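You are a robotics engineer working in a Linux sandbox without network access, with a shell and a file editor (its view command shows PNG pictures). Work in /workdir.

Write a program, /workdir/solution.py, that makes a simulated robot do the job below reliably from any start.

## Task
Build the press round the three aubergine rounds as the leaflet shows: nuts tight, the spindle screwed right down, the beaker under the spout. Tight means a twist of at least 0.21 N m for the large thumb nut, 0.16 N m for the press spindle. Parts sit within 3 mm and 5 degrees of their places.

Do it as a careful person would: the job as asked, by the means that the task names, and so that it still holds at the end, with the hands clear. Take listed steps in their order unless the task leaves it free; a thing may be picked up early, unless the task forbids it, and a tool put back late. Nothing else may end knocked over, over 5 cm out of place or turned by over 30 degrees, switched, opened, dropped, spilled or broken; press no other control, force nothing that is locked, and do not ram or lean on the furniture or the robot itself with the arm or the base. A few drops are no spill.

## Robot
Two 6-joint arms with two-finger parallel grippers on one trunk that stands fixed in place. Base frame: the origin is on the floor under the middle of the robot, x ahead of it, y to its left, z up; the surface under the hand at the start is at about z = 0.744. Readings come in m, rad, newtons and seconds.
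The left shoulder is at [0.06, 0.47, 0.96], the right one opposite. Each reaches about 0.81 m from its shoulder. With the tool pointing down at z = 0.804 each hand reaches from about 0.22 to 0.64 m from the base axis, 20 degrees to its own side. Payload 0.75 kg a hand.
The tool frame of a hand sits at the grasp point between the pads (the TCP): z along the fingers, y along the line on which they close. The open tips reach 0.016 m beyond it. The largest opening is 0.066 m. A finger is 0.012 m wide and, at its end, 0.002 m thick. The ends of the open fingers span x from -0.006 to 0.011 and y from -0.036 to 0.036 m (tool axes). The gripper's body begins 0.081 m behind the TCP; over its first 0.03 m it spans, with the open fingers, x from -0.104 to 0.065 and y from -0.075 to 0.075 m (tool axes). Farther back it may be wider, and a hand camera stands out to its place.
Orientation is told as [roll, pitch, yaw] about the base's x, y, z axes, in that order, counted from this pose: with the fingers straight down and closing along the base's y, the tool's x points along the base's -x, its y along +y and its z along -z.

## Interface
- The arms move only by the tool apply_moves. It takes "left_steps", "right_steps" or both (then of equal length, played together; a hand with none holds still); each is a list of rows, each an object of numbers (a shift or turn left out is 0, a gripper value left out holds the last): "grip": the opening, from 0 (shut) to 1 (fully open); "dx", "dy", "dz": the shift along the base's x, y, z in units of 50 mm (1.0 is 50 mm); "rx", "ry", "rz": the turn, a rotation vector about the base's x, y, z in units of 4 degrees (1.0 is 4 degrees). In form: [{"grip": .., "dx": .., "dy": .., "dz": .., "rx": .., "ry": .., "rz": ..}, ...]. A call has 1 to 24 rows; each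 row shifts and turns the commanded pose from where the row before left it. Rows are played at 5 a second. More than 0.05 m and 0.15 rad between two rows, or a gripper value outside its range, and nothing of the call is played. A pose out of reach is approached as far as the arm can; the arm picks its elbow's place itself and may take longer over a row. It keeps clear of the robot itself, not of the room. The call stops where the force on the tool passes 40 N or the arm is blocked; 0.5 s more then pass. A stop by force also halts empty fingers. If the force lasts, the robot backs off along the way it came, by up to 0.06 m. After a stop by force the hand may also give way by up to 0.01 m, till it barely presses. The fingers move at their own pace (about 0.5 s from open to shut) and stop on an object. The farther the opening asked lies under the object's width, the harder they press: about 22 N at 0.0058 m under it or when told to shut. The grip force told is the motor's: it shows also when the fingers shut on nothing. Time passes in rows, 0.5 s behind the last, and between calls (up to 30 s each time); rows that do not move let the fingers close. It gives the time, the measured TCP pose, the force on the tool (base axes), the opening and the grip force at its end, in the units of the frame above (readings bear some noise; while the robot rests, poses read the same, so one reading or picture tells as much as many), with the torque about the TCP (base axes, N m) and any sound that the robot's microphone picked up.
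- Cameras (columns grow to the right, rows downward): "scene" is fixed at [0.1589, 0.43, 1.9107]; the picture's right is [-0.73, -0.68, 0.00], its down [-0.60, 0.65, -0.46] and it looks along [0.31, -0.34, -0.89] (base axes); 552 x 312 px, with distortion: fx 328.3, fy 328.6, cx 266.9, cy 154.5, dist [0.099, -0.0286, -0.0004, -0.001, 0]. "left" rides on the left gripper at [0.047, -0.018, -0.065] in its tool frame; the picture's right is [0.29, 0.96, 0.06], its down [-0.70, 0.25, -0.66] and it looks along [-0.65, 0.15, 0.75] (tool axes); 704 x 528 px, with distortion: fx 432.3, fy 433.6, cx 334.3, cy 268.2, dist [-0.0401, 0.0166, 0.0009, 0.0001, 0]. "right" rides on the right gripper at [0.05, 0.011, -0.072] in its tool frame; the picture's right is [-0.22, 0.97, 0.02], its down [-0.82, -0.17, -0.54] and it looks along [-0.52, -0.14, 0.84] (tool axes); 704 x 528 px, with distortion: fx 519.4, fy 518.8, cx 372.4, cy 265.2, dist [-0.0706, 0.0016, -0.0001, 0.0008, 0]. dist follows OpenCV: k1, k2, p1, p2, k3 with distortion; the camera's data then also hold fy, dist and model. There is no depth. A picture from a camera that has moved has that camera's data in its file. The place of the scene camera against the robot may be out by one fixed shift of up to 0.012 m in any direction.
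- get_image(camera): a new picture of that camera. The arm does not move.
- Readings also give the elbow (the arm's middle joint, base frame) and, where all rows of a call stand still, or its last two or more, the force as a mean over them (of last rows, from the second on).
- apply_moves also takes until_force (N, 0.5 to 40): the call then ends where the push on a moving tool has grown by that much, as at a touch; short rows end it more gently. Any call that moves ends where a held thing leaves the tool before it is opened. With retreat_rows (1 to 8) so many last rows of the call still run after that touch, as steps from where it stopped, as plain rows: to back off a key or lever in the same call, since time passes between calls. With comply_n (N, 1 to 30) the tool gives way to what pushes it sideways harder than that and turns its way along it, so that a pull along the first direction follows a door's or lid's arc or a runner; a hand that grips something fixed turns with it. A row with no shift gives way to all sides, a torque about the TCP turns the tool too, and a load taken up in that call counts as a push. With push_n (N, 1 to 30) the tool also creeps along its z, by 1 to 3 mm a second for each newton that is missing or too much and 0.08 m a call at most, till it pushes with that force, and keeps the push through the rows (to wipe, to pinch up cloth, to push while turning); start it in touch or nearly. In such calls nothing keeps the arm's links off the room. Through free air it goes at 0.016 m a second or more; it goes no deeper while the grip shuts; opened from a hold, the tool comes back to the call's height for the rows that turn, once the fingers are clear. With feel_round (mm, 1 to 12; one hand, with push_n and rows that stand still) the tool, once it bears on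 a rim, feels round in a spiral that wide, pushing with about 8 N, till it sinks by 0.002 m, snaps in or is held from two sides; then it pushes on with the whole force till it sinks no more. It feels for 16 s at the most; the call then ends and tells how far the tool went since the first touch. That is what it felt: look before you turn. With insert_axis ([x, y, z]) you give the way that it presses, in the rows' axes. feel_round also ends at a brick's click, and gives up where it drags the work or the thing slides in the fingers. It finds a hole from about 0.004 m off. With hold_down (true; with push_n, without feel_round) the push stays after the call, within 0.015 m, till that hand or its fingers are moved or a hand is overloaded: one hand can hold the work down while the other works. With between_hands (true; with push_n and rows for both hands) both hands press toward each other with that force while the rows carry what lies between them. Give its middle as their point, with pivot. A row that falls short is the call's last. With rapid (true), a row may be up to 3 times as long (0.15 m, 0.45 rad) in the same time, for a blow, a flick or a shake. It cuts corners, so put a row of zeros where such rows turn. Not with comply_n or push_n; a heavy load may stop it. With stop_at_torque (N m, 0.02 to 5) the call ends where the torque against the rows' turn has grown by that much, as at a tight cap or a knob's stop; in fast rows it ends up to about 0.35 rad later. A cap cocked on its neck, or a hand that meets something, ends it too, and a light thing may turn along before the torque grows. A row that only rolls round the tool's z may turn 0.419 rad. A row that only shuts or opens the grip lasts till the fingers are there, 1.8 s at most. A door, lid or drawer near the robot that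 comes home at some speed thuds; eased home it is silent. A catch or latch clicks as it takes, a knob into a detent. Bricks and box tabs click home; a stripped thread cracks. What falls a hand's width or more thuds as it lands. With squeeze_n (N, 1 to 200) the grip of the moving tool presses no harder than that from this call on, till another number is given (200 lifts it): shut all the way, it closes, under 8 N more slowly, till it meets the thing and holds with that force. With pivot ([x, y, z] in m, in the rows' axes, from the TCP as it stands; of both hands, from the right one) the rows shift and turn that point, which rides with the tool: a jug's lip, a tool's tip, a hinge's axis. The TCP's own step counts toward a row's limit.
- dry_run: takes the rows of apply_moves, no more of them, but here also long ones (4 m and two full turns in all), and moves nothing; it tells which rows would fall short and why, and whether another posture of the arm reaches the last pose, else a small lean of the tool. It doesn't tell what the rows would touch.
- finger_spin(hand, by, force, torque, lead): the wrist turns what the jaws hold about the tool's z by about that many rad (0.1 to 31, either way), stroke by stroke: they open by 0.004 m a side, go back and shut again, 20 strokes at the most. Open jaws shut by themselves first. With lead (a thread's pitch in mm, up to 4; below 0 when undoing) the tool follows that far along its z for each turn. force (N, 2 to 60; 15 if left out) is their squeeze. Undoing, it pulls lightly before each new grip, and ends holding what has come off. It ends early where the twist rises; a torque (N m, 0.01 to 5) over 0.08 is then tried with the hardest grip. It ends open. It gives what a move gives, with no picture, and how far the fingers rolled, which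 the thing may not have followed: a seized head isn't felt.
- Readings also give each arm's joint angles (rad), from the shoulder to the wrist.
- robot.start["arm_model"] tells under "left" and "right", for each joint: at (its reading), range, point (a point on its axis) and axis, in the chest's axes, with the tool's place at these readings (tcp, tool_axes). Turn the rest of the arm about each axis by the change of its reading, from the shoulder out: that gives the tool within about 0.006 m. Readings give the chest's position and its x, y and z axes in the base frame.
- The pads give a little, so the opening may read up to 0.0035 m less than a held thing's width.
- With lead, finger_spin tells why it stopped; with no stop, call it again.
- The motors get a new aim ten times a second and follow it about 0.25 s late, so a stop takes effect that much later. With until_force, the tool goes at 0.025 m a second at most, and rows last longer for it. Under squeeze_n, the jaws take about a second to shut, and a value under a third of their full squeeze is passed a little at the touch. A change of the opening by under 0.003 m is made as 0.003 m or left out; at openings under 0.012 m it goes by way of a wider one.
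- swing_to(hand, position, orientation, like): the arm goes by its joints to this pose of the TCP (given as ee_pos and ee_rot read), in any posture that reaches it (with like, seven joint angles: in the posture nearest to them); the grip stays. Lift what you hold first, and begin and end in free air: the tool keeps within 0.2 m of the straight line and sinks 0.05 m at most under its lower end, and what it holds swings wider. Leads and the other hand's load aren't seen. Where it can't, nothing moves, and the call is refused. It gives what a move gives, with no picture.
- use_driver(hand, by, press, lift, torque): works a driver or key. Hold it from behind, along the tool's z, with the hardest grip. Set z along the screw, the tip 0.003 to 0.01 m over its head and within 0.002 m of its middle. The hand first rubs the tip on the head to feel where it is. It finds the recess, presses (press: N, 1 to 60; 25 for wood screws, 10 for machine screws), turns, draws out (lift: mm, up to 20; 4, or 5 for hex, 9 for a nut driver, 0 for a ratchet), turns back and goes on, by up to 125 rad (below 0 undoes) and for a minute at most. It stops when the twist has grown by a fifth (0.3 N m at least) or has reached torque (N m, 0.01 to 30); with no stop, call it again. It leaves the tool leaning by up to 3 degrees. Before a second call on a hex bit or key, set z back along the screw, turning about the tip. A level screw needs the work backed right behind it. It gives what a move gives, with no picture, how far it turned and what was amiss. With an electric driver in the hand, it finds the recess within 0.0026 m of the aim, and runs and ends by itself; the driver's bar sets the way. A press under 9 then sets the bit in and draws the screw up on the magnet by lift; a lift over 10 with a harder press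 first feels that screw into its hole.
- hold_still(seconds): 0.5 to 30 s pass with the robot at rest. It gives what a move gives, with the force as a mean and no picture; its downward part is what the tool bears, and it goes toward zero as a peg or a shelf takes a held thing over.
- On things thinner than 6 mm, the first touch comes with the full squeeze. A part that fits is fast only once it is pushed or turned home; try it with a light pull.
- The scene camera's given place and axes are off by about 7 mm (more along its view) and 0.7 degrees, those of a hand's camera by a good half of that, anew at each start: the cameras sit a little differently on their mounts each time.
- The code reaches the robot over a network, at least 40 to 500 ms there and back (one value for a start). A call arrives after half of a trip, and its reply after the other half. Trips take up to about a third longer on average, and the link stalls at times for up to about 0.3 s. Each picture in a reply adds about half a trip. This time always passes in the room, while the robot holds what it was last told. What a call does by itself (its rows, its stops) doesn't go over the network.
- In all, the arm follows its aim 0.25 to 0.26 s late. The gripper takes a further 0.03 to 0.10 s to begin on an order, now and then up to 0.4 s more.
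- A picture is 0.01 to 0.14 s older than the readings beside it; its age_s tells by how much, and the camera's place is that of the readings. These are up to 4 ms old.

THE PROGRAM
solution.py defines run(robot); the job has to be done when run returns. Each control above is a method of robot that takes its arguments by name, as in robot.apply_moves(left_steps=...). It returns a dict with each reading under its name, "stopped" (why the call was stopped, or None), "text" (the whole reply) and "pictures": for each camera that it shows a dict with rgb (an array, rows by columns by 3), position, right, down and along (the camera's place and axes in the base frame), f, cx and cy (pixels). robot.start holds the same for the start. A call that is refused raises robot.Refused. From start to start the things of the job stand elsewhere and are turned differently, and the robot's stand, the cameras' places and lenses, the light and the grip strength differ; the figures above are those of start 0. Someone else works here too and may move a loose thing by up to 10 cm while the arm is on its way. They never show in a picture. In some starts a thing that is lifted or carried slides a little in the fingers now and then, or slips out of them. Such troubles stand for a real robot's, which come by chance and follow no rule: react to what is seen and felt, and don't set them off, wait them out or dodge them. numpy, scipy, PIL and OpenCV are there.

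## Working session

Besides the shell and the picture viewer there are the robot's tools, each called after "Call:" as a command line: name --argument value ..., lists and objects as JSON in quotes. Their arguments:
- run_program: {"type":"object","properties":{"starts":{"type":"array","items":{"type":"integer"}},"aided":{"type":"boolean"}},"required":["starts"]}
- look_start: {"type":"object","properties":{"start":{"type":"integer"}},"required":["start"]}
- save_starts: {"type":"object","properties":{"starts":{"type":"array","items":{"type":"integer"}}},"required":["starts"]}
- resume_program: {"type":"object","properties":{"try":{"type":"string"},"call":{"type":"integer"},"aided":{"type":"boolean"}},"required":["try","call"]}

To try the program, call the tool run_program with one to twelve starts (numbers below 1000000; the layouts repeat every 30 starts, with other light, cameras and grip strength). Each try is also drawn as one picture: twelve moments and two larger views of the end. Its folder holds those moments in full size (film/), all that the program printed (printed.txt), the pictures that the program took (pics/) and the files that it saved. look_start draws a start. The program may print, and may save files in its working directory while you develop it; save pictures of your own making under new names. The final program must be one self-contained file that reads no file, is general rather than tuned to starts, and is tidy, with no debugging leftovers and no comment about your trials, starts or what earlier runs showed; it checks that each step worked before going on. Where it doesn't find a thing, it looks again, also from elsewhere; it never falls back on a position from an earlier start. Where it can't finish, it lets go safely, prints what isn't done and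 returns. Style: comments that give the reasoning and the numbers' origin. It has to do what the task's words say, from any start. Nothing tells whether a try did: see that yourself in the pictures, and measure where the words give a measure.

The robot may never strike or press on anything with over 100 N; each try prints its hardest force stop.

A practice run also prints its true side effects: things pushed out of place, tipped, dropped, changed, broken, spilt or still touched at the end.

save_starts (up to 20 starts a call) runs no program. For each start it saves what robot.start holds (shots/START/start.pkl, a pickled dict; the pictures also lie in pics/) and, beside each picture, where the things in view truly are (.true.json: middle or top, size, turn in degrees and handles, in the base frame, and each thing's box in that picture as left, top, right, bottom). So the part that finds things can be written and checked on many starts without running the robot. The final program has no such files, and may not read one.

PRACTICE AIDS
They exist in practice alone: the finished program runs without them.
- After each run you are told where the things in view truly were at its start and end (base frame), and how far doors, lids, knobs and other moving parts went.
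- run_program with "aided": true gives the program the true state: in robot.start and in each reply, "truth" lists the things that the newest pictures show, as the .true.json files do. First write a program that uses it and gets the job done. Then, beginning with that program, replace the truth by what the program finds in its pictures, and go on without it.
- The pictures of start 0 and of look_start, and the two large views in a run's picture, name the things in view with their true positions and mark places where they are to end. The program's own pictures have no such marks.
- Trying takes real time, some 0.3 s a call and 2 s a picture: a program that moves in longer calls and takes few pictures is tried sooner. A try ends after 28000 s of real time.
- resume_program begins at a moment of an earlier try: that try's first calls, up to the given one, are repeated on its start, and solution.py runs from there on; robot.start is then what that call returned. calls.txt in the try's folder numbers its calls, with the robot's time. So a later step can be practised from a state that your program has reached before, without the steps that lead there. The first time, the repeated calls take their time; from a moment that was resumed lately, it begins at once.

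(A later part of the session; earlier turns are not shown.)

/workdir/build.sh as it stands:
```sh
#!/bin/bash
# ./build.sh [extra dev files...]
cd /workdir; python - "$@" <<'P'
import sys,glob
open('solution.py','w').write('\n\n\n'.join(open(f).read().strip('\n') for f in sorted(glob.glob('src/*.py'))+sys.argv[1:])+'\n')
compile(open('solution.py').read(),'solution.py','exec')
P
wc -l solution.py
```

```bash
cd /workdir && for f in dev/h.py dev/r1.py dev/r0.py dev/k.py dev/ed.py dev/d.py dev/s5.py dev/s9.py dev/lg.sh dev/tr.sh dev/th.py dev/vw.py; do echo "## $f"; cat $f; done
```

```text
## dev/h.py
# ---- dev harness
import pickle,time,traceback,os
LOG=open('log.txt','w'); CALLS=[0]; T0=time.time(); SHOWN=[0]
np.set_printoptions(precision=2,suppress=True,linewidth=250)
def _f(a):
    if isinstance(a,(float,np.floating)): return f'{a:.3f}'
    if isinstance(a,list) and a and isinstance(a[0],(float,np.floating)): return str(np.array(a))
    return str(a)
def note(*a,show=None):
    tag=''
    if show:
        pics,bodies,others=show; ims=[]
        for p in pics:
            im=(255*(p.rgb[...,::-1]/255.)**.8).astype(np.uint8).copy()
            for b in bodies:
                o=Outline(p,b,[*bodies,*others])
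                if not len(o.pixels): continue
                off,w=p.nearest_edges(o.pixels,o.normals,3)
                for u,of,ww in zip(o.pixels,off,w): cv2.circle(im,tuple(np.round(u*8).astype(int)),5,(0,255,0) if ww>0 and abs(of)<1 else (255,100,0),-1,cv2.LINE_AA,3)
            ims.append(im[::-1,::-1])
        tag=f'v{CALLS[0]:04d}.jpg'; cv2.imwrite(tag,np.hstack(ims),[1,88])
    print(f'{CALLS[0]} {time.time()-T0:.0f}s',*map(_f,a),tag,file=LOG,flush=True)
TRACE=open('trace.txt','w')
def trace(arm,path,touching,through):
    r=arm.rig.reply
    print(CALLS[0],f"{r['clock']:.0f}",arm.side[0],len(path),'T' if touching else 'F',int(through),gap(arm.T,arm.true_pose(path[-1]))*1000,'dq',(arm.q-path[-1])*1000,'way',arm.way.astype(int),'q',arm.q,'F',r[arm.side+'_contact_force'],r[arm.side+'_torque'],f'{arm.opening*1000:.1f}',file=TRACE,flush=True)
class Counted:
    def __init__(s,r): s.r=r; s.start=r.start; s.Refused=r.Refused
    def __getattr__(s,k):
        if k.startswith('__'): raise AttributeError(k)
        def f(**a):
            out=getattr(s.r,k)(**a); CALLS[0]+=1
            if out.get('stopped'): note('STOP',out['stopped'])
            t=out.get('text','')
            for l in t.split('\n'):
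                if 'sound' in l.lower() or 'heard' in l.lower(): note('SOUND',l[:200])
            if out.get('truth'):
                for t in out['truth']: print(CALLS[0],t,file=TR,flush=True)
            return out
        return f
    def __reduce__(s): return (int,(0,))
TR=open('truth.txt','w')
class _P(pickle.Pickler):
    def persistent_id(s,o):
        if isinstance(o,type) and globals().get(o.__name__) is o and o.__module__==Body.__module__: return o.__name__
class _U(pickle.Unpickler):
    def persistent_load(s,k): return globals()[k]
def save(b,name):
    _P(open(f'cp_{name}.pkl','wb')).dump((CALLS[0],b)); note('CHECKPOINT',name)
def load(robot,f):
    CALLS[0],b=_U(open(f,'rb')).load(); b.rig.robot=Counted(robot); s=b.board.shape.mm/MM
    new={k.name:k for k in leaflet(s)}; b.kinds=list(new.values()); b.press.shape=base_shape(s); b.board.shape=board_shape(s)
    if any(k in f for k in ('019_','020_')):
        for o in (b.press,b.board): o.T=shift(z=-1.9*s*MM)@o.T
        for p in b.parts:
            if p.place is not None: p.place=shift(z=1.9*s*MM)@p.place
            elif p not in (b.rig.left.held,b.rig.right.held): p.T=shift(z=-1.2*MM)@p.T
        if hasattr(b,'pl'): b.pl=shift(z=1.9*s*MM)@b.pl
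    for p in b.parts: p.kind=new[p.kind.name]; p.shape=p.kind.shape
    return b
## dev/r1.py
def run(robot):
    b=Builder(Rig(Counted(robot)))
    def attempt(name,f,*a):
        try: r=b.persist(f,*a); save(b,name); return r
        except Exception as e:
            note('FAILED',name,traceback.format_exc()); print(name,repr(e)); save(b,'fail_'+name)
            b.persist(b.recover)
    try:
        b.survey(); save(b,'survey')
        T,orders=b.work_place()
        attempt('slid',b.slide_press,T,8*MM)
        for k in [b.kinds[i] for i in KINDS]:
            if k is b.kinds[-1]: attempt('back',b.slide_press,b.board.T@shift(-.012),15*MM)
            for i,pl in enumerate(orders[k]):
                n=k.name.split()[-1]+str(i); p=attempt(n,b.fit,k,pl)
                if p and k.pitch: attempt(n+'t',b.tighten,p)
        b.recover(); save(b,'end')
    except Exception as e:
        note(traceback.format_exc()); print(repr(e)); save(b,'end')
## dev/r0.py
def run(robot):
    b=Builder(Rig(Counted(robot)))
    b.survey(); save(b,'survey')
## dev/k.py
KINDS=(5,7,8)
## dev/ed.py
def sub(f,a,b,n=1):
    import glob
    f=glob.glob(f'/workdir/src/{f}*')[0] if f[0].isdigit() else f
    s=open(f).read(); assert s.count(a)>=1,(f,a); assert n==0 or s.count(a)==n,(f,a,s.count(a)); open(f,'w').write(s.replace(a,b))
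def fn(f,name,new):
    """replace def/class `name` (with decorators kept) by new text"""
    import glob,re
    f=glob.glob(f'/workdir/src/{f}*')[0] if f[0].isdigit() else f
    L=open(f).read().split('\n'); idx=[i for i,l in enumerate(L) if re.match(rf'\s*(def|class) {name}\b',l)]; assert len(idx)==1,(name,idx)
    i=idx[0]; ind=len(L[i])-len(L[i].lstrip()); j=i+1
    while j<len(L) and (not L[j].strip() or len(L[j])-len(L[j].lstrip())>ind): j+=1
    while not L[j-1].strip(): j-=1
    new=new.strip('\n')
    if not new:
        while j<len(L) and not L[j].strip(): j+=1
    open(f,'w').write('\n'.join(L[:i]+([new] if new else [])+L[j:]))
## dev/d.py
# dev: load all of src into this namespace, plus drawing and shape fitting helpers
import glob,pickle,json,sys,time,os
for _f in sorted(glob.glob('/workdir/src/*.py')): exec(compile(open(_f).read(),_f,'exec'))
np.set_printoptions(precision=4,suppress=True,linewidth=200)
if os.path.exists('tmp/a.png'): os.remove('tmp/a.png')
def toolpose(r,h): return frame(Rotation.from_euler('xyz',r[h+'_ee_rot']).as_matrix()@np.diag([-1.,1,-1]),r[h+'_ee_pos'])
def draw(pic,bodies,z=2,pad=30,others=(),flip=True,text=None):
    im=cv2.resize(pic.rgb[...,::-1],None,fx=z,fy=z,interpolation=cv2.INTER_CUBIC); us=[np.zeros((0,2))]
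    im=(255*(im/255.)**.75).astype(np.uint8)
    for b in bodies:
        o=Outline(pic,b,[*bodies,*others]); us.append(o.pixels)
        if not len(o.pixels): continue
        off,w=pic.nearest_edges(o.pixels,o.normals,3)
        for p,of,ww in zip(o.pixels,off,w): cv2.circle(im,tuple(np.round(((p+.5)*z-.5)*8).astype(int)),6,(0,255,0) if ww>0 and abs(of)<1 else (255,100,0),-1,cv2.LINE_AA,3)
    u=np.vstack(us)
    if pad and len(u):
        a=np.maximum(u.min(0)-pad,0).astype(int)*z; b=(u.max(0)+pad).astype(int)*z; im=im[a[1]:b[1],a[0]:b[0]]
    im=im[::-1,::-1].copy() if flip else im
    return im
def mosaic(ims,cols,w,h,name='tmp/a.png',texts=None):
    o=np.zeros(((len(ims)+cols-1)//cols*h,cols*w,3),np.uint8)
    for k,i in enumerate(ims):
        z=min(w/i.shape[1],h/i.shape[0]); i=cv2.resize(i,(int(i.shape[1]*z),int(i.shape[0]*z)),interpolation=cv2.INTER_AREA if z<1 else cv2.INTER_CUBIC)
        if texts: cv2.putText(i,str(texts[k]),(3,13),0,.45,(0,255,255),1,cv2.LINE_AA)
        o[k//cols*h:k//cols*h+i.shape[0],k%cols*w:k%cols*w+i.shape[1]]=i
    cv2.imwrite(name,o)
_count=Shape.count
def shapefit(build,par,views,reaches,fixed=(),sig=3.,quiet=False):
    """views: (picture, body, prior T, doubt, build args, others); shape parameters (mm) are shared"""
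    from types import SimpleNamespace as NS
    names=[k for k in par if k not in fixed]; p0=dict(par); m=len(names)
    for K in reaches:
        cache={}
        def shapes(args):
            if args not in cache:
                rec=[]; Shape.count=lambda s,l:(rec.append(_count(s,l)),rec[-1])[1]
                out=[build(NS(**par),*args)]
                for k in names:
                    it=iter(rec); Shape.count=lambda s,l:next(it)
                    out.append(build(NS(**{**par,k:par[k]+.01}),*args))
                Shape.count=_count; cache[args]=out
            return cache[args]
        H=np.eye(m)/sig**2; g=np.array([p0[k]-par[k] for k in names])/sig**2; back=[]; good=[]
        for pics,b,T0,sp,args,others in views:
            sh=shapes(args); b.shape=sh[0]; L=[]
            for pic in (pics if isinstance(pics,list) else [pics]):
                o=Outline(pic,b,others)
                if len(o.points)<5: continue
                eye=put(inv(b.T),pic.eye); P=put(b.T,sh[0].edges(eye)[0])
                from scipy.spatial import cKDTree
                idx=cKDTree(P).query(o.points)[1]
                off,w=pic.nearest_edges(o.pixels,o.normals,K); good.append(np.mean((w>0)&(abs(off)<1)))
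                w=w*o.weight/(1+(off/(K*.4))**2)**2
                A=np.array([((pic.pixels(put(b.T,a.edges(eye)[0][idx]))-o.pixels)*o.normals).sum(1)/.01 for a in sh[1:]]).reshape(m,len(idx)).T
                A[abs(A)>60]=0
                L.append((A,np.einsum('nkp,np->nk',pic.pixel_rates(o.points,b.T[:3,3]),o.normals),w,off))
            if not L: continue
            A,B,w,off=map(np.concatenate,zip(*L))
            S=np.linalg.inv(sp@sp.T); Hb=np.linalg.inv(B.T@(B*w[:,None])+S); gb=B.T@(w*off)+S@gap(T0,b.T); C=A.T@(B*w[:,None])
            H+=A.T@(A*w[:,None])-C@Hb@C.T; g+=A.T@(w*off)-C@Hb@gb; back.append((b,Hb,gb,C))
        x=np.linalg.solve(H,g) if m else np.zeros(0)
        for j,k in enumerate(names): par[k]+=x[j]
        for b,Hb,gb,C in back: b.T=nudged(b.T,Hb@(gb-C.T@x))
    if m and not quiet:
        sd=np.sqrt(np.diag(np.linalg.inv(H))); print(', '.join(f'{k}={par[k]:.2f}'+(f'(~{sd[j]:.1f})' if sd[j]>.25 else '') for j,k in enumerate(names)))
    return np.array(good)
def mkpic(d):
    T=d['T']; p=Picture(dict(rgb=cv2.imdecode(d['png'],1),f=d['focal'][0],fy=d['focal'][1],cx=d['centre'][0],cy=d['centre'][1],dist=d['dist'],right=T[:3,0],down=T[:3,1],along=T[:3,2],position=T[:3,3]))
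    p.cover(fingers_shape(d['opening']),d['tool']); p.side=d['side']; return p
def survey(n,run='014'):
    S=pickle.load(open(f'runs/{run}_start{n}/survey.pkl','rb')); S['P']=[mkpic(d) for d in S['pics']]; return S
def truth(n):
    out={}
    for f in glob.glob(f'shots/{n}/pics/*.true.json'):
        for t in json.load(open(f))['things']: out[(t['name'],tuple(t['centre']))]=t
    return list(out.values())
def ortho(P,z,x=(.35,.85),y=(-.5,.65),res=.0007):
    G=np.stack(np.meshgrid(np.arange(x[1],x[0],-res),np.arange(y[1],y[0],-res),[z],indexing='ij'),-1)[:,:,0]
    out=np.zeros((*G.shape[:2],3),np.uint8); best=np.zeros(G.shape[:2])
    for p in P:
        u=p.pixels(G); w=unit(p.eye-G)[...,2]*p.free[p.cells(u)]; r=cv2.remap(p.rgb,u.astype(np.float32),None,cv2.INTER_LINEAR)
        m=w>best; out[m]=r[m]; best[m]=w[m]
    return out[...,::-1].copy()
def crops(P,pt,r,k=3,size=300):
    out=[]
    ring=np.array(pt)+r*.7*np.r_[np.eye(3),-np.eye(3),[[0,0,0]]]
    for p in sorted([p for p in P if p.shows(ring).sum()>=6],key=lambda p:norm(p.eye-pt)/p.K[0,0])[:k]:
        u=p.pixels(np.array(pt)); z=size/2/(r*p.K[0,0]/norm(p.eye-pt))
        im=cv2.warpAffine(p.rgb[...,::-1],np.array([[-z,0,size/2+z*u[0]],[0,-z,size/2+z*u[1]]]),(size,size),flags=cv2.INTER_CUBIC)
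        out.append((255*(im/255.)**.7).astype(np.uint8))
    return out
def layout(n):
    T=truth(n); s=max([t['size'] for t in T if 'hoop' in t['name']][0])/.2
    r=sorted([t for t in T if 'round' in t['name']],key=lambda t:t['centre'][1])[0]
    R=turn(UP,(r['yaw']+90)*DEG); B=shift(*r['centre'][:2],r['foot_top_z'][0])@R@shift(.089*s,.357*s)
    return s,B,T
def note(*a,show=None): print(*a)
class _U(pickle.Unpickler):
    def persistent_load(s,k): return globals()[k]
def cp(f):
    n,b=_U(open(f if f.endswith('pkl') else 'runs/%s/cp_%s.pkl'%tuple(f.split('/')),'rb')).load(); s=b.board.shape.mm/MM
    new={k.name:k for k in leaflet(s)}; b.kinds=list(new.values()); b.press.shape=base_shape(s); b.board.shape=board_shape(s)
    if any(k in f for k in ('019_','020_')):
        for o in (b.press,b.board): o.T=shift(z=-1.9*s*MM)@o.T
        for p in b.parts:
            if p.place is not None: p.place=shift(z=1.9*s*MM)@p.place
            elif p not in (b.rig.left.held,b.rig.right.held): p.T=shift(z=-1.2*MM)@p.T
        if hasattr(b,'pl'): b.pl=shift(z=1.9*s*MM)@b.pl
    for p in b.parts: p.kind=new[p.kind.name]; p.shape=p.kind.shape
    return b
def took(run):
    calls=[int(l.split()[0]) for l in open(f'runs/{run}/calls.txt') if 'get_image' in l]
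    files=sorted([f for f in glob.glob(f'runs/{run}/pics/*.png') if not os.path.basename(f).startswith('000')],key=lambda f:int(os.path.basename(f).split('_')[0]))
    return dict(zip(calls[::-1],files[::-1]))
def getpic(run,b,call,opening=.066):
    f=took(run)[call]; p=Picture({**json.load(open(f[:-3]+'json')),'rgb':cv2.imread(f)[...,::-1]})
    arm=b.rig.left if 'left' in f else b.rig.right
    p.arm,p.q,p.opening=arm,backward(arm.shoulder,p.T@inv(arm.told_mount)),opening
    return arm.place_camera(p)
RUNS={int(f.split('start')[1])%30:f[5:] for r in ('024','025','026','027') for f in glob.glob(f'runs/{r}_start*')}
def pictures(n):
    run=RUNS[n]; b=cp(run+'/survey'); last=[int(l.split()[0]) for l in open(f'runs/{run}/log.txt') if 'CHECKPOINT survey' in l][0]
    return b,[getpic(run,b,x) for x in sorted(took(run)) if x<=last]
## dev/s5.py
exec(open('dev/d.py').read())
np.set_printoptions(precision=2)
ims=[];tx=[]
for n in range(30):
    b,P=pictures(n); s,B,T=layout(n); C=b.board.T@inv(B)
    miss=[(t['name'][-6:],np.round(put(inv(B),t['centre'])/s*1000)) for t in T if min(norm(p.middle-put(C,t['centre'])) for p in b.parts)>.01]
    sp=[p for p in b.parts if p.kind.name=='spindle']
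    print(n,[k.name for k in b.kinds if b.missing(k)],miss,[(np.round(put(inv(b.board.T),p.middle)/s*1000),round(float(p.T[2,2]),2)) for p in b.parts if p.kind.pitch])
    if sp:
        q=min([q for q in P if q.shows(sp[0].sample()).mean()>.8] or P,key=lambda q:norm(q.eye-sp[0].middle)); ims.append(draw(q,sp,2,25,[b.board])); tx.append(n)
mosaic(ims,8,190,190,texts=tx)
## dev/s9.py
exec(open('dev/d.py').read())
np.set_printoptions(precision=2)
def note(*a,**k): pass
for n in map(int,sys.argv[1:]):
    b=cp(RUNS[n]+'/survey'); s=b.board.shape.mm
    b.press.T=b.board.T@shift(-92*s,15*s)@turn(UP,10*DEG)
    b.parts=[p for p in b.parts if p.kind.pitch]
    for k in b.kinds[:6]:
        for pl in k.places: q=Part(k,b.press.T@pl); q.place=pl; b.parts.append(q)
    out=[]
    for k in b.kinds[6:8]:
        for p,pl in zip([p for p in b.parts if p.kind is k],k.places):
            t=time.time(); leg=b.plan(p,pl); A=p.T@k.likes@leg.grasp.tool; sl=min(norm(rotvec(a[:3,:3].T@leg.pose[:3,:3])) for a in A)/DEG
            out.append(f"{k.name[-3:]} d{norm((p.middle-leg.arm.shoulder)[:2]):.3f} c{leg.cost:.1f} {leg.arm.side[0]} w{leg.grasp.width*1000:.0f} sl{sl:.0f} {'RG' if leg.spot is not None else ''} {time.time()-t:.0f}s")
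            p.T=b.press.T@pl; p.place=pl
    print(n,' | '.join(out),flush=True)
## dev/lg.sh
#!/bin/bash
# lg.sh run start [from to]
awk -v a=${3:-0} -v b=${4:-99999} '$1+0>=a && $1+0<=b' /workdir/runs/$1_start$2/log.txt | grep -v ' press \[' | cut -c1-170
## dev/tr.sh
#!/bin/bash
awk -v a=$3 -v b=$4 '$1+0>=a && $1+0<=b' /workdir/runs/$1_start$2/trace.txt | sed -E 's/ +/ /g; s/\[ /[/g; s/ \]/]/g'
## dev/th.py
#!/usr/bin/env python
# th.py run start name from to : changes in truth
import sys,numpy as np
run,s,name,a,b=sys.argv[1:6]; seen=[]; tol=float(sys.argv[6]) if len(sys.argv)>6 else 1.5
for l in open(f'/workdir/runs/{run}_start{s}/truth.txt'):
    n,d=l.split(' ',1)
    if name not in d or int(n)>int(b) or int(n)<int(a)-15: continue
    d=eval(d); k=np.r_[np.array(d['centre'])*1000,d.get('tilt',0)]
    if not any(abs(k-o).max()<tol for o in seen):
        seen.append(k)
        if int(n)>=int(a): print(n,d['name'].split()[-1],d['centre'],'yaw',d.get('yaw'),'tilt',d.get('tilt'))
## dev/vw.py
#!/usr/bin/env python
# vw.py run start:call ... -> tmp/a.png
import sys,cv2,numpy as np
run=sys.argv[1]; ims=[]
for a in sys.argv[2:]:
    s,n=a.split(':'); im=cv2.imread(f'/workdir/runs/{run}_start{s}/v{int(n):04d}.jpg')
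    for k in range(im.shape[1]//704):
        i=im[:,k*704:k*704+704].copy(); cv2.putText(i,a,(5,25),0,.8,(0,255,255),2); ims.append(i)
c=3 if len(ims)>4 or len(ims)==3 else 2
ims+=[ims[0]*0]*(-len(ims)%c)
o=np.vstack([np.hstack(ims[i:i+c]) for i in range(0,len(ims),c)]); z=min(1,1500/o.shape[1])
cv2.imwrite('/workdir/tmp/a.png',cv2.resize(o,None,fx=z,fy=z,interpolation=cv2.INTER_AREA))
```

View /workdir/start0/pics/000_scene.png

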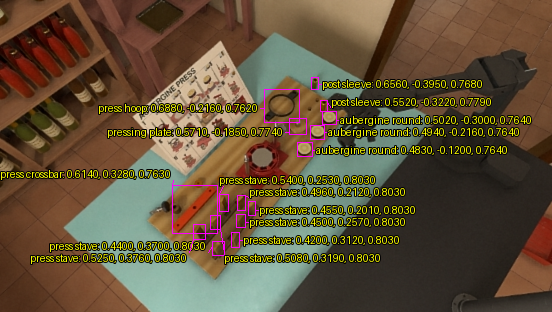

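```bash
cd /workdir && ls runs | tail -50 | tr '\n' ' '; du -sh runs; df -h . | tail -1; ls runs/024_start9; cat dev/s10.py dev/s12.py; dev/lg.sh 024 9 | head -70
```

```text
014_start6 014_start9 015_start0 016_start0 017_start0 018_start0 019_start0 019_start10 019_start13 019_start14 019_start22 019_start3 019_start6 019_start9 020_start0 020_start22 020_start3 021_start0 022_start22 023_start0 024_start11 024_start19 024_start25 024_start6 024_start8 024_start9 025_start30 025_start31 025_start32 025_start33 025_start34 025_start35 025_start37 025_start40 026_start42 026_start43 026_start44 026_start45 026_start46 026_start47 026_start48 026_start50 027_start51 027_start52 027_start53 027_start54 027_start56 027_start57 027_start58 027_start59 2.9G	runs
/dev/vda        252G  4.5G   77G   6% /
calls.txt
cp_back.pkl
cp_beaker0.pkl
cp_crossbar0.pkl
cp_end.pkl
cp_slid.pkl
cp_spindle0.pkl
cp_spindle0t.pkl
cp_survey.pkl
film
film.png
log.txt
pics
printed.txt
solution.py
trace.txt
truth.txt
v0090.jpg
v0109.jpg
v0119.jpg
v0129.jpg
v0136.jpg
v0154.jpg
v0165.jpg
v0175.jpg
v0300.jpg
v0329.jpg
v0345.jpg
v0357.jpg
exec(open('dev/d.py').read())
np.set_printoptions(precision=3)
ims=[];tx=[];out={}
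for n in (4,7,11,16,17,21,26,28):
    b,P=pictures(n); P=[q for q in P if q.arm.side=='left']; s=b.board.shape.mm
    k=b.kinds[6]; b.parts=[p for p in b.parts if p.kind is not k]
    corners = put(b.board.T, [(*p, 0) for p in rectangle((-0.19, 0.31), (0.06, 0.6))])
    b.discover(Plan(P,corners.min(0)[:2], corners.max(0)[:2]),k,k.rests[:k.usual],())
    ns=[p for p in b.parts if p.kind is k]; out[n]=[p.T for p in ns]
    p=max(ns,key=lambda p:norm(p.middle-b.rig.left.shoulder))
    print(n,p.middle,'board',np.round(put(inv(b.board.T),p.middle)/s),'axis',p.T[:3,2],'d',[round(float(norm((p.middle-a.shoulder)[:2])),3) for a in b.rig.arms])
    for q in sorted([q for q in P if q.shows(p.sample()).mean()>.8],key=lambda q:norm(q.eye-p.middle))[:2]: ims.append(draw(q,[p],4,22,[b.board])); tx.append(n)
pickle.dump(out,open('tmp/nuts.pkl','wb'))
mosaic(ims,8,190,190,texts=tx)
exec(open('dev/d.py').read())
np.set_printoptions(precision=2)
N=pickle.load(open('tmp/nuts.pkl','rb'))
for n,i in ((4,0),(4,1),(16,None),(26,None)):
    b=cp(RUNS[n]+'/survey'); s=b.board.shape.mm; k=b.kinds[6]
    b.parts=[p for p in b.parts if p.kind is b.kinds[7]]+[Part(k,T) for T in N[n]]
    p=b.parts[-2+i] if i is not None else max(b.parts[-2:],key=lambda p:p.middle[0]); b.press.T=b.board.T@shift(-92*s,15*s)@turn(UP,10*DEG); H=b.heights(p)
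    for arm in b.rig.arms:
        g=np.array(list(itertools.product(np.degrees(heading(p.middle-arm.shoulder))+np.arange(-50,51,5),np.arange(20,70,2.),np.arange(-180,180,15))))
        R=leaned(*(g.T*DEG)); T=frames(R,put(p.T,[0,0,12*s])-R@PAD); ok=leeway(arm.joints(T))>0
        if not ok.any(): continue
        g,T=g[ok],T[ok]; m=H.clearance(T,hand_points(39)[2]); t=H.clearance(T,hand_points(39)[0])
        print(n,arm.side,ok.sum(),'min lean',g[:,1].min(),[(np.round(g[j]).tolist(),int(m[j]),int(t[j])) for j in np.argsort(-np.minimum(m,3*t+1)+3*abs(T[:,2,1]))[:4]])
36 72s calibrated 0.930 [0.61 0.63 0.64 0.59 0.61 0.66 0.6  0.63 0.63 0.66 0.6  0.59 0.65 0.63] [0.56 0.03 0.75] 
36 74s calibrated 0.930 [0.61 0.63 0.64 0.59 0.61 0.66 0.6  0.63 0.63 0.66 0.6  0.59 0.65 0.63] [0.56 0.03 0.75] 
62 120s board 0.478 [ 0.4  -0.89  0.06  0.18 -0.08  0.62] 
62 124s stave [1.05 1.03 1.03 1.01 0.89 0.89 0.82 0.77 0.59 0.57 0.52 0.51 0.46 0.45 0.43 0.41 0.4  0.4  0.39 0.38] 
62 136s crossbar [1.38 0.95 0.95 0.92 0.86 0.62] 
62 138s thumb nut [1.01 0.81 0.42 0.25 0.24 0.2  0.19 0.15] 
62 149s spindle [0.65 0.41 0.39 0.37 0.35 0.33] 
62 154s aubergine round [1.5  1.46 1.4  0.53 0.5  0.45 0.35 0.35 0.34 0.3 ] 
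62 158s sleeve [1.27 1.2  0.79 0.66 0.63 0.61 0.51 0.48] 
62 164s hoop [1.26 0.4  0.32 0.31 0.28 0.27] 
62 166s pressing plate [1.27 0.49 0.39 0.37 0.35 0.28] 
62 167s beaker [1.26 0.37 0.32 0.3  0.29 0.25] 
62 167s CHECKPOINT survey 
62 187s work places [42.73 20.29 18.7 ] 
65 215s handhold left [ 0.66 -0.24 -0.71] 0.035 [-0.75  0.27 -1.1  -1.77  2.42  2.65] 
68 222s handhold right [ 0.14  0.81 -0.57] 0.278 [-0.19  0.48  0.33  1.39 -5.92  1.66] 
71 250s slid [-108.13   16.19   -0.    -61.17   21.06   -0.  ] [-113.93   11.7     0.07  -62.5    21.07    0.05] [([17.8, -11.4, -12.0], 0.0146), ([17.5, 10.6, -9.9], 0.0
72 253s slid [-112.2    15.62   -0.    -62.78   21.24    0.  ] [-113.93   11.7     0.07  -62.5    21.07    0.05] [([17.2, -7.2, -12.0], 0.0146), ([15.5, 8.0, -10.4], 0.01
73 255s slid [-112.4    15.77   -0.    -62.78   21.23    0.  ] [-113.93   11.7     0.07  -62.5    21.07    0.05] [([7.6, -12.1, -9.2], 0.0146), ([-1.4, -0.7, -4.0], 0.014
83 278s CHECKPOINT slid 
90 297s followed crossbar [0.32 0.71] [  1.47   6.74  -6.92 405.64 -67.75  20.72] v0090.jpg
90 297s glance 0.778 236.014 
96 309s plan crossbar left 1.668 29.759 [ 0.   -0.26 -0.97] [ 0.25 -0.06 -0.97] False 
97 310s glance 0.779 159.716 
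98 312s at grasp [-0.07 -0.03 -0.53 -1.23  1.27 -0.11] 
99 313s gripped 29.600 29.759 [ 0.74  0.07 -0.36  0.28 -2.92  0.46] 
100 316s turn 0.725 
109 362s followed crossbar [0.67] [  0.24  -0.53   0.26   5.57 -20.26  -0.99] v0109.jpg
119 389s followed crossbar [0.67] [-0.12  0.01 -0.25 -0.29 -1.46  0.22] v0119.jpg
120 393s peck [0. 0.] [ 0.85 -0.29 -3.84] [ 25.4 -23.8   2.2] 
121 397s placed [ 0.59  0.   -1.03 -0.61 -3.    0.85] 
129 414s followed crossbar [0.72] [ 0.03  1.13  0.02 -0.64 -0.39  5.06] v0129.jpg
129 414s checked 1.135 0.293 [0.38 1.06 0.02] 
129 414s CHECKPOINT crossbar0 
136 429s followed spindle [0.39 0.35 0.32] [ 0.69  0.06  1.54  4.42  0.22 -2.63] v0136.jpg
136 429s glance 0.389 266.059 
142 438s plan spindle left 11.059 37.571 [-0.71  0.   -0.71] [ 0.59  0.01 -0.81] False 
143 438s glance 0.390 268.431 
145 441s at grasp [-0.05  0.28 -0.47  3.13  0.81  1.03] 
146 442s gripped 40.300 37.571 [ 1.06 -0.12  1.11  2.15 -3.63  0.95] 
147 445s turn 0.502 
154 473s followed spindle [0.34 0.3  0.28] [  0.04  -3.7   -1.26 -43.06  17.62 -36.98] v0154.jpg
165 511s followed spindle [0.32 0.28 0.24] [  -0.23   -0.43   -0.29    3.99   25.58 -103.01] v0165.jpg
166 519s peck [0. 0.] [-0.52 -0.07 -4.45] [ 0.9 -1.3  5.8] 
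167 524s placed [-0.62  0.03  0.37  5.47 -0.73 -4.71] 
175 544s followed spindle [0.38 0.37 0.32] [  -0.13    0.83    1.71    0.19   15.26 -150.05] v0175.jpg
175 544s checked 10.695 0.873 [ 0.13  0.83 10.66] 
175 544s CHECKPOINT spindle0 
175 544s strokes left 1.820 13 [ 0.38  0.   -0.92] 10.663 
182 576s turned 10.663 [-0.76  0.14  0.68 -4.   -5.74  3.38] 0.190 38.700 17.700 
186 597s turned 10.256 [ 0.03 -0.14  2.19 -5.01 -1.26  4.49] 0.220 39.000 18.000 
190 618s turned 9.849 [ 0.14 -0.16  1.29 -2.93 -7.57  4.24] 0.200 38.700 17.500 
194 640s turned 9.442 [ 0.43  0.04  1.21 -2.98 -2.15  6.86] 0.200 38.700 17.100 
198 659s turned 9.036 [ 0.43  0.05  1.62 -1.97 -2.14  6.88] 0.160 38.500 18.100 
202 680s turned 8.629 [ 0.52 -0.15  2.23 -5.15  1.61  0.21] 0.200 38.700 17.400 
206 699s turned 8.222 [ 0.04 -0.55  1.35 -0.06 -3.77 -1.37] 0.160 38.500 17.900 
210 717s turned 7.815 [ 0.22 -0.28  1.83 -5.05 -3.91  3.53] 0.230 38.500 17.300 
214 736s turned 7.408 [ 0.14 -0.45  1.27  2.02 -3.83  3.66] 0.210 38.500 18.000 
218 754s turned 7.001 [ 0.62 -0.59  1.85 -5.02 -1.3   8.36] 0.200 38.200 17.500 
222 773s turned 6.594 [ 0.12  0.    1.06 -2.04 -5.67  4.27] 0.210 38.200 17.400 
226 790s turned 6.188 [ 0.42 -0.18  1.09 -0.16 -0.98 -0.68] 0.190 38.500 17.700 
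230 808s turned 5.781 [ 0.71 -0.3   1.68 -4.12 -1.14  4.27] 0.190 38.200 17.700 
234 827s turned 5.374 [ 0.31 -0.2   1.89 -3.14 -3.76  0.43] 0.180 38.200 17.300 
238 845s turned 4.967 [ 0.62 -0.49  1.51 -0.11 -3.74  0.49] 0.180 38.200 17.500 
242 865s turned 4.560 [ 0.22 -0.69  1.52 -0.12 -1.95  1.68] 0.150 38.000 17.600 
246 886s turned 4.153 [ -0.17  -0.82   2.    -2.01 -10.2    3.19] 0.160 38.000 17.200 
250 909s turned 3.746 [  0.02  -0.43   1.8   -1.94 -10.29   8.17] 0.170 38.000 17.600 
254 933s turned 3.340 [-0.1  -0.34  1.52 -4.19 -5.57  1.06] 0.160 38.000 17.000 
258 954s turned 2.933 [ 0.51 -0.22  1.75 -0.16 -3.71  1.37] 0.170 37.700 17.200 
262 977s turned 2.526 [ 0.39  0.16  1.64 -2.23 -5.46 -0.95] 0.220 37.700 17.700 
```

```bash
cd /workdir && ./build.sh dev/h.py dev/r0.py
```

```text
2142 solution.py
```

Call:
run_program --starts '[11,12,13,16,17,21,28,5]' --aided true

```text
start 11: the program ran to its end; ended at 146 s after 82 calls; force stops 0; side effects: none; picture: runs/028_start11/film.png
truly, at the start (base frame, m): aubergine round middle [0.494, -0.083, 0.769], turned -162.0 degrees; aubergine round middle [0.51, -0.21, 0.769], turned -88.0 degrees; aubergine round middle [0.513, -0.295, 0.769], turned -88.0 degrees; post sleeve middle [0.658, -0.396, 0.772], turned -63.0 degrees; post sleeve middle [0.572, -0.311, 0.784], turned -39.0 degrees; press hoop middle [0.774, -0.326, 0.765], turned -101.0 degrees; press stave middle [0.47, 0.21, 0.808], turned 80.0 degrees; press stave middle [0.463, 0.271, 0.808], turned 72.0 degrees; press stave middle [0.489, 0.325, 0.808], turned -85.0 degrees; press stave middle [0.487, 0.382, 0.808], turned -88.0 degrees; press stave middle [0.557, 0.214, 0.808], turned 92.0 degrees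; press stave middle [0.531, 0.266, 0.808], turned -91.0 degrees; press stave middle [0.533, 0.32, 0.808], turned 94.0 degrees; press stave middle [0.551, 0.384, 0.808], turned 92.0 degrees; pressing plate middle [0.589, -0.213, 0.779], turned 157.0 degrees; press crossbar middle [0.616, 0.27, 0.768], turned 105.0 degrees
truly, at the end (base frame, m): aubergine round middle [0.494, -0.083, 0.769], turned -162.0 degrees; aubergine round middle [0.51, -0.21, 0.769], turned -88.0 degrees; aubergine round middle [0.513, -0.295, 0.769], turned -88.0 degrees; post sleeve middle [0.658, -0.396, 0.772], turned -63.0 degrees; post sleeve middle [0.572, -0.311, 0.784], turned -39.0 degrees; press hoop middle [0.774, -0.326, 0.765], turned -101.0 degrees; press stave middle [0.47, 0.21, 0.808], turned 80.0 degrees; press stave middle [0.463, 0.271, 0.808], turned 72.0 degrees; press stave middle [0.489, 0.325, 0.808], turned -85.0 degrees; press stave middle [0.487, 0.382, 0.808], turned -88.0 degrees; press stave middle [0.557, 0.214, 0.808], turned 92.0 degrees; press stave middle [0.531, 0.266, 0.808], turned -91.0 degrees; press stave middle [0.533, 0.32, 0.808], turned 94.0 degrees; press stave middle [0.551, 0.384, 0.808], turned 92.0 degrees; pressing plate middle [0.589, -0.213, 0.779], turned 157.0 degrees; press crossbar middle [0.616, 0.27, 0.768], turned 105.0 degrees

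start 12: the program ran to its end; ended at 135 s after 81 calls; force stops 0; side effects: none; picture: runs/028_start12/film.png
truly, at the start (base frame, m): aubergine round middle [0.431, -0.136, 0.754], turned -35.0 degrees; aubergine round middle [0.433, -0.221, 0.754], turned -94.0 degrees; aubergine round middle [0.426, -0.31, 0.754], turned -94.0 degrees; post sleeve middle [0.55, -0.355, 0.77], turned 81.0 degrees; post sleeve middle [0.495, -0.296, 0.77], turned 64.0 degrees; press hoop middle [0.629, -0.246, 0.752], turned -144.0 degrees; press stave middle [0.464, 0.215, 0.794], turned 86.0 degrees; press stave middle [0.468, 0.274, 0.794], turned 86.0 degrees; press stave middle [0.472, 0.333, 0.794], turned 86.0 degrees; press stave middle [0.477, 0.392, 0.794], turned -94.0 degrees; press stave middle [0.53, 0.21, 0.794], turned 87.0 degrees; press stave middle [0.535, 0.269, 0.794], turned 89.0 degrees; press stave middle [0.539, 0.328, 0.794], turned 86.0 degrees; press stave middle [0.543, 0.387, 0.794], turned 86.0 degrees; pressing plate middle [0.512, -0.218, 0.765], turned 179.0 degrees; press crossbar middle [0.625, 0.296, 0.753], turned -72.0 degrees
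truly, at the end (base frame, m): aubergine round middle [0.431, -0.136, 0.754], turned -35.0 degrees; aubergine round middle [0.433, -0.221, 0.754], turned -94.0 degrees; aubergine round middle [0.426, -0.31, 0.754], turned -94.0 degrees; post sleeve middle [0.55, -0.355, 0.77], turned 81.0 degrees; post sleeve middle [0.495, -0.296, 0.77], turned 64.0 degrees; press hoop middle [0.629, -0.246, 0.752], turned -144.0 degrees; press stave middle [0.464, 0.215, 0.794], turned 86.0 degrees; press stave middle [0.468, 0.274, 0.794], turned 86.0 degrees; press stave middle [0.472, 0.333, 0.794], turned 86.0 degrees; press stave middle [0.477, 0.392, 0.794], turned -94.0 degrees; press stave middle [0.53, 0.21, 0.794], turned 87.0 degrees; press stave middle [0.535, 0.269, 0.794], turned 89.0 degrees; press stave middle [0.539, 0.328, 0.794], turned 86.0 degrees; press stave middle [0.543, 0.387, 0.794], turned 86.0 degrees; pressing plate middle [0.512, -0.218, 0.765], turned 179.0 degrees; press crossbar middle [0.625, 0.296, 0.753], turned -72.0 degrees

start 13: the program ran to its end; ended at 144 s after 82 calls; force stops 0; side effects: none; picture: runs/028_start13/film.png
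truly, at the start (base frame, m): aubergine round middle [0.437, -0.201, 0.753], turned 158.0 degrees; aubergine round middle [0.465, -0.297, 0.753], turned -87.0 degrees; aubergine round middle [0.469, -0.385, 0.753], turned -87.0 degrees; post sleeve middle [0.654, -0.42, 0.768], turned -47.0 degrees; post sleeve middle [0.542, -0.38, 0.768], turned -48.0 degrees; press hoop middle [0.693, -0.288, 0.751], turned -93.0 degrees; press stave middle [0.44, 0.138, 0.793], turned -89.0 degrees; press stave middle [0.436, 0.197, 0.793], turned 93.0 degrees; press stave middle [0.459, 0.247, 0.793], turned 79.0 degrees; press stave middle [0.43, 0.314, 0.793], turned -87.0 degrees; press stave middle [0.506, 0.142, 0.793], turned 93.0 degrees; press stave middle [0.503, 0.2, 0.793], turned 93.0 degrees; press stave middle [0.5, 0.259, 0.793], turned 93.0 degrees; press stave middle [0.473, 0.323, 0.793], turned 95.0 degrees; pressing plate middle [0.544, -0.298, 0.764], turned 15.0 degrees; press crossbar middle [0.566, 0.418, 0.75], turned -100.0 degrees
truly, at the end (base frame, m): aubergine round middle [0.437, -0.201, 0.753], turned 158.0 degrees; aubergine round middle [0.465, -0.297, 0.753], turned -87.0 degrees; aubergine round middle [0.469, -0.385, 0.753], turned -87.0 degrees; post sleeve middle [0.654, -0.42, 0.768], turned -47.0 degrees; post sleeve middle [0.542, -0.38, 0.768], turned -48.0 degrees; press hoop middle [0.693, -0.288, 0.751], turned -93.0 degrees; press stave middle [0.44, 0.138, 0.793], turned -89.0 degrees; press stave middle [0.436, 0.197, 0.793], turned 93.0 degrees; press stave middle [0.459, 0.247, 0.793], turned 79.0 degrees; press stave middle [0.43, 0.314, 0.793], turned -87.0 degrees; press stave middle [0.506, 0.142, 0.793], turned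 93.0 degrees; press stave middle [0.503, 0.2, 0.793], turned 93.0 degrees; press stave middle [0.5, 0.259, 0.793], turned 93.0 degrees; press stave middle [0.473, 0.323, 0.793], turned 95.0 degrees; pressing plate middle [0.544, -0.298, 0.764], turned 15.0 degrees; press crossbar middle [0.566, 0.418, 0.75], turned -100.0 degrees

start 16: the program ran to its end; ended at 152 s after 82 calls; force stops 0; side effects: none; picture: runs/028_start16/film.png
truly, at the start (base frame, m): aubergine round middle [0.443, -0.081, 0.756], turned 154.0 degrees; aubergine round middle [0.467, -0.157, 0.756], turned -90.0 degrees; aubergine round middle [0.467, -0.247, 0.756], turned -90.0 degrees; post sleeve middle [0.65, -0.316, 0.772], turned -25.0 degrees; post sleeve middle [0.574, -0.328, 0.772], turned -56.0 degrees; press hoop middle [0.742, -0.214, 0.754], turned -93.0 degrees; press stave middle [0.462, 0.288, 0.797], turned 90.0 degrees; press stave middle [0.438, 0.337, 0.797], turned 101.0 degrees; press stave middle [0.461, 0.408, 0.797], turned 90.0 degrees; press stave middle [0.461, 0.468, 0.797], turned -90.0 degrees; press stave middle [0.53, 0.288, 0.797], turned 90.0 degrees; press stave middle [0.53, 0.348, 0.797], turned 90.0 degrees; press stave middle [0.529, 0.408, 0.797], turned 90.0 degrees; press stave middle [0.529, 0.468, 0.797], turned 90.0 degrees; pressing plate middle [0.558, -0.175, 0.767], turned -11.0 degrees; press crossbar middle [0.625, 0.373, 0.755], turned 86.0 degrees
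truly, at the end (base frame, m): aubergine round middle [0.443, -0.081, 0.756], turned 154.0 degrees; aubergine round middle [0.467, -0.157, 0.756], turned -90.0 degrees; aubergine round middle [0.467, -0.247, 0.756], turned -90.0 degrees; post sleeve middle [0.65, -0.316, 0.772], turned -25.0 degrees; post sleeve middle [0.574, -0.328, 0.772], turned -56.0 degrees; press hoop middle [0.742, -0.214, 0.754], turned -93.0 degrees; press stave middle [0.462, 0.288, 0.797], turned 90.0 degrees; press stave middle [0.438, 0.337, 0.797], turned 101.0 degrees; press stave middle [0.461, 0.408, 0.797], turned 90.0 degrees; press stave middle [0.461, 0.468, 0.797], turned -90.0 degrees; press stave middle [0.53, 0.288, 0.797], turned 90.0 degrees; press stave middle [0.53, 0.348, 0.797], turned 90.0 degrees; press stave middle [0.529, 0.408, 0.797], turned 90.0 degrees; press stave middle [0.529, 0.468, 0.797], turned 90.0 degrees; pressing plate middle [0.558, -0.175, 0.767], turned -11.0 degrees; press crossbar middle [0.625, 0.373, 0.755], turned 86.0 degrees

start 17: the program ran to its end; ended at 168 s after 81 calls; force stops 0; side effects: none; picture: runs/028_start17/film.png
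truly, at the start (base frame, m): aubergine round middle [0.437, -0.124, 0.763], turned -58.0 degrees; aubergine round middle [0.454, -0.211, 0.763], turned -91.0 degrees; aubergine round middle [0.453, -0.295, 0.763], turned -91.0 degrees; post sleeve middle [0.616, -0.371, 0.778], turned 141.0 degrees; post sleeve middle [0.559, -0.333, 0.778], turned 118.0 degrees; press hoop middle [0.669, -0.239, 0.761], turned 68.0 degrees; press stave middle [0.46, 0.204, 0.801], turned 89.0 degrees; press stave middle [0.486, 0.248, 0.801], turned 83.0 degrees; press stave middle [0.462, 0.316, 0.801], turned 89.0 degrees; press stave middle [0.463, 0.372, 0.801], turned -91.0 degrees; press stave middle [0.523, 0.203, 0.801], turned 89.0 degrees; press stave middle [0.524, 0.259, 0.801], turned 89.0 degrees; press stave middle [0.504, 0.319, 0.801], turned 86.0 degrees; press stave middle [0.527, 0.37, 0.801], turned -95.0 degrees; pressing plate middle [0.547, -0.223, 0.773], turned 145.0 degrees; press crossbar middle [0.62, 0.42, 0.762], turned 154.0 degrees
truly, at the end (base frame, m): aubergine round middle [0.454, -0.211, 0.763], turned -91.0 degrees; aubergine round middle [0.453, -0.295, 0.763], turned -91.0 degrees; post sleeve middle [0.616, -0.371, 0.778], turned 141.0 degrees; post sleeve middle [0.559, -0.333, 0.778], turned 118.0 degrees; press hoop middle [0.669, -0.239, 0.761], turned 68.0 degrees; press stave middle [0.46, 0.204, 0.801], turned 89.0 degrees; press stave middle [0.486, 0.248, 0.801], turned 83.0 degrees; press stave middle [0.462, 0.316, 0.801], turned 89.0 degrees; press stave middle [0.463, 0.372, 0.801], turned -91.0 degrees; press stave middle [0.524, 0.259, 0.801], turned 89.0 degrees; press stave middle [0.504, 0.319, 0.801], turned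 86.0 degrees; press stave middle [0.527, 0.37, 0.801], turned -95.0 degrees; pressing plate middle [0.547, -0.223, 0.773], turned 145.0 degrees; press crossbar middle [0.62, 0.42, 0.762], turned 154.0 degrees; drip beaker middle [0.536, -0.136, 0.772], turned -94.0 degrees; large thumb nut middle [0.722, 0.232, 0.761], turned -81.0 degrees

start 21: the program ran to its end; ended at 118 s after 78 calls; force stops 0; side effects: none; picture: runs/028_start21/film.png
truly, at the start (base frame, m): aubergine round middle [0.452, -0.148, 0.761], turned -140.0 degrees; aubergine round middle [0.468, -0.237, 0.761], turned -85.0 degrees; aubergine round middle [0.476, -0.321, 0.761], turned -85.0 degrees; post sleeve middle [0.559, -0.418, 0.764], turned 32.0 degrees; post sleeve middle [0.634, -0.406, 0.764], turned 14.0 degrees; press hoop middle [0.675, -0.214, 0.759], turned 127.0 degrees; press stave middle [0.43, 0.178, 0.799], turned 95.0 degrees; press stave middle [0.425, 0.233, 0.799], turned 98.0 degrees; press stave middle [0.445, 0.275, 0.799], turned 86.0 degrees; press stave middle [0.415, 0.345, 0.799], turned -85.0 degrees; press stave middle [0.47, 0.183, 0.799], turned -79.0 degrees; press stave middle [0.488, 0.239, 0.799], turned 95.0 degrees; press stave middle [0.484, 0.295, 0.799], turned 95.0 degrees; press stave middle [0.451, 0.343, 0.799], turned 111.0 degrees; pressing plate middle [0.563, -0.203, 0.771], turned -138.0 degrees; press crossbar middle [0.593, 0.478, 0.749], turned -177.0 degrees
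truly, at the end (base frame, m): aubergine round middle [0.452, -0.148, 0.761], turned -140.0 degrees; aubergine round middle [0.468, -0.237, 0.761], turned -85.0 degrees; aubergine round middle [0.476, -0.321, 0.761], turned -85.0 degrees; post sleeve middle [0.559, -0.418, 0.764], turned 32.0 degrees; post sleeve middle [0.634, -0.406, 0.764], turned 14.0 degrees; press hoop middle [0.675, -0.214, 0.759], turned 127.0 degrees; press stave middle [0.43, 0.178, 0.799], turned 95.0 degrees; press stave middle [0.425, 0.233, 0.799], turned 98.0 degrees; press stave middle [0.445, 0.275, 0.799], turned 86.0 degrees; press stave middle [0.415, 0.345, 0.799], turned -85.0 degrees; press stave middle [0.47, 0.183, 0.799], turned -79.0 degrees; press stave middle [0.488, 0.239, 0.799], turned 95.0 degrees; press stave middle [0.484, 0.295, 0.799], turned 95.0 degrees; press stave middle [0.451, 0.343, 0.799], turned 111.0 degrees; pressing plate middle [0.563, -0.203, 0.771], turned -138.0 degrees; press crossbar middle [0.593, 0.478, 0.749], turned -177.0 degrees

start 28: the program ran to its end; ended at 123 s after 76 calls; force stops 0; side effects: none; picture: runs/028_start28/film.png
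truly, at the start (base frame, m): aubergine round middle [0.471, -0.151, 0.752], turned -107.0 degrees; aubergine round middle [0.478, -0.231, 0.752], turned -87.0 degrees; aubergine round middle [0.482, -0.319, 0.752], turned -87.0 degrees; post sleeve middle [0.539, -0.363, 0.768], turned 86.0 degrees; post sleeve middle [0.665, -0.408, 0.756], turned -139.0 degrees; press hoop middle [0.7, -0.24, 0.75], turned 60.0 degrees; press stave middle [0.424, 0.214, 0.793], turned 88.0 degrees; press stave middle [0.45, 0.265, 0.793], turned 93.0 degrees; press stave middle [0.447, 0.324, 0.793], turned -84.0 degrees; press stave middle [0.444, 0.383, 0.793], turned -87.0 degrees; press stave middle [0.52, 0.21, 0.793], turned 93.0 degrees; press stave middle [0.517, 0.269, 0.793], turned -86.0 degrees; press stave middle [0.514, 0.328, 0.793], turned 93.0 degrees; press stave middle [0.511, 0.387, 0.793], turned 93.0 degrees; pressing plate middle [0.577, -0.228, 0.763], turned 79.0 degrees; press crossbar middle [0.605, 0.381, 0.751], turned -125.0 degrees
truly, at the end (base frame, m): aubergine round middle [0.471, -0.151, 0.752], turned -107.0 degrees; aubergine round middle [0.478, -0.231, 0.752], turned -87.0 degrees; aubergine round middle [0.482, -0.319, 0.752], turned -87.0 degrees; post sleeve middle [0.539, -0.363, 0.768], turned 86.0 degrees; post sleeve middle [0.665, -0.408, 0.756], turned -139.0 degrees; press hoop middle [0.7, -0.24, 0.75], turned 60.0 degrees; press stave middle [0.424, 0.214, 0.793], turned 88.0 degrees; press stave middle [0.45, 0.265, 0.793], turned 93.0 degrees; press stave middle [0.447, 0.324, 0.793], turned -84.0 degrees; press stave middle [0.444, 0.383, 0.793], turned -87.0 degrees; press stave middle [0.52, 0.21, 0.793], turned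 93.0 degrees; press stave middle [0.517, 0.269, 0.793], turned -86.0 degrees; press stave middle [0.514, 0.328, 0.793], turned 93.0 degrees; press stave middle [0.511, 0.387, 0.793], turned 93.0 degrees; pressing plate middle [0.577, -0.228, 0.763], turned 79.0 degrees; press crossbar middle [0.605, 0.381, 0.751], turned -125.0 degrees

start 5: the program ran to its end; ended at 146 s after 81 calls; force stops 0; side effects: none; picture: runs/028_start5/film.png
truly, at the start (base frame, m): aubergine round middle [0.429, -0.105, 0.756], turned -107.0 degrees; aubergine round middle [0.467, -0.186, 0.756], turned -83.0 degrees; aubergine round middle [0.477, -0.273, 0.756], turned -83.0 degrees; post sleeve middle [0.559, -0.234, 0.772], turned 165.0 degrees; post sleeve middle [0.586, -0.364, 0.76], turned 59.0 degrees; press hoop middle [0.718, -0.228, 0.754], turned -142.0 degrees; press stave middle [0.415, 0.243, 0.796], turned 100.0 degrees; press stave middle [0.384, 0.305, 0.796], turned 110.0 degrees; press stave middle [0.401, 0.359, 0.796], turned 97.0 degrees; press stave middle [0.394, 0.417, 0.796], turned -83.0 degrees; press stave middle [0.48, 0.251, 0.796], turned 97.0 degrees; press stave middle [0.473, 0.309, 0.796], turned 97.0 degrees; press stave middle [0.467, 0.367, 0.796], turned 97.0 degrees; press stave middle [0.46, 0.425, 0.796], turned 97.0 degrees; pressing plate middle [0.553, -0.171, 0.767], turned 17.0 degrees; press crossbar middle [0.564, 0.354, 0.755], turned 82.0 degrees
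truly, at the end (base frame, m): aubergine round middle [0.429, -0.105, 0.756], turned -107.0 degrees; aubergine round middle [0.467, -0.186, 0.756], turned -83.0 degrees; aubergine round middle [0.477, -0.273, 0.756], turned -83.0 degrees; post sleeve middle [0.559, -0.234, 0.772], turned 165.0 degrees; post sleeve middle [0.586, -0.364, 0.76], turned 59.0 degrees; press hoop middle [0.718, -0.228, 0.754], turned -142.0 degrees; press stave middle [0.415, 0.243, 0.796], turned 100.0 degrees; press stave middle [0.384, 0.305, 0.796], turned 110.0 degrees; press stave middle [0.401, 0.359, 0.796], turned 97.0 degrees; press stave middle [0.394, 0.417, 0.796], turned -83.0 degrees; press stave middle [0.48, 0.251, 0.796], turned 97.0 degrees; press stave middle [0.473, 0.309, 0.796], turned 97.0 degrees; press stave middle [0.467, 0.367, 0.796], turned 97.0 degrees; press stave middle [0.46, 0.425, 0.796], turned 97.0 degrees; pressing plate middle [0.553, -0.171, 0.767], turned 17.0 degrees; press crossbar middle [0.564, 0.354, 0.755], turned 82.0 degrees
```

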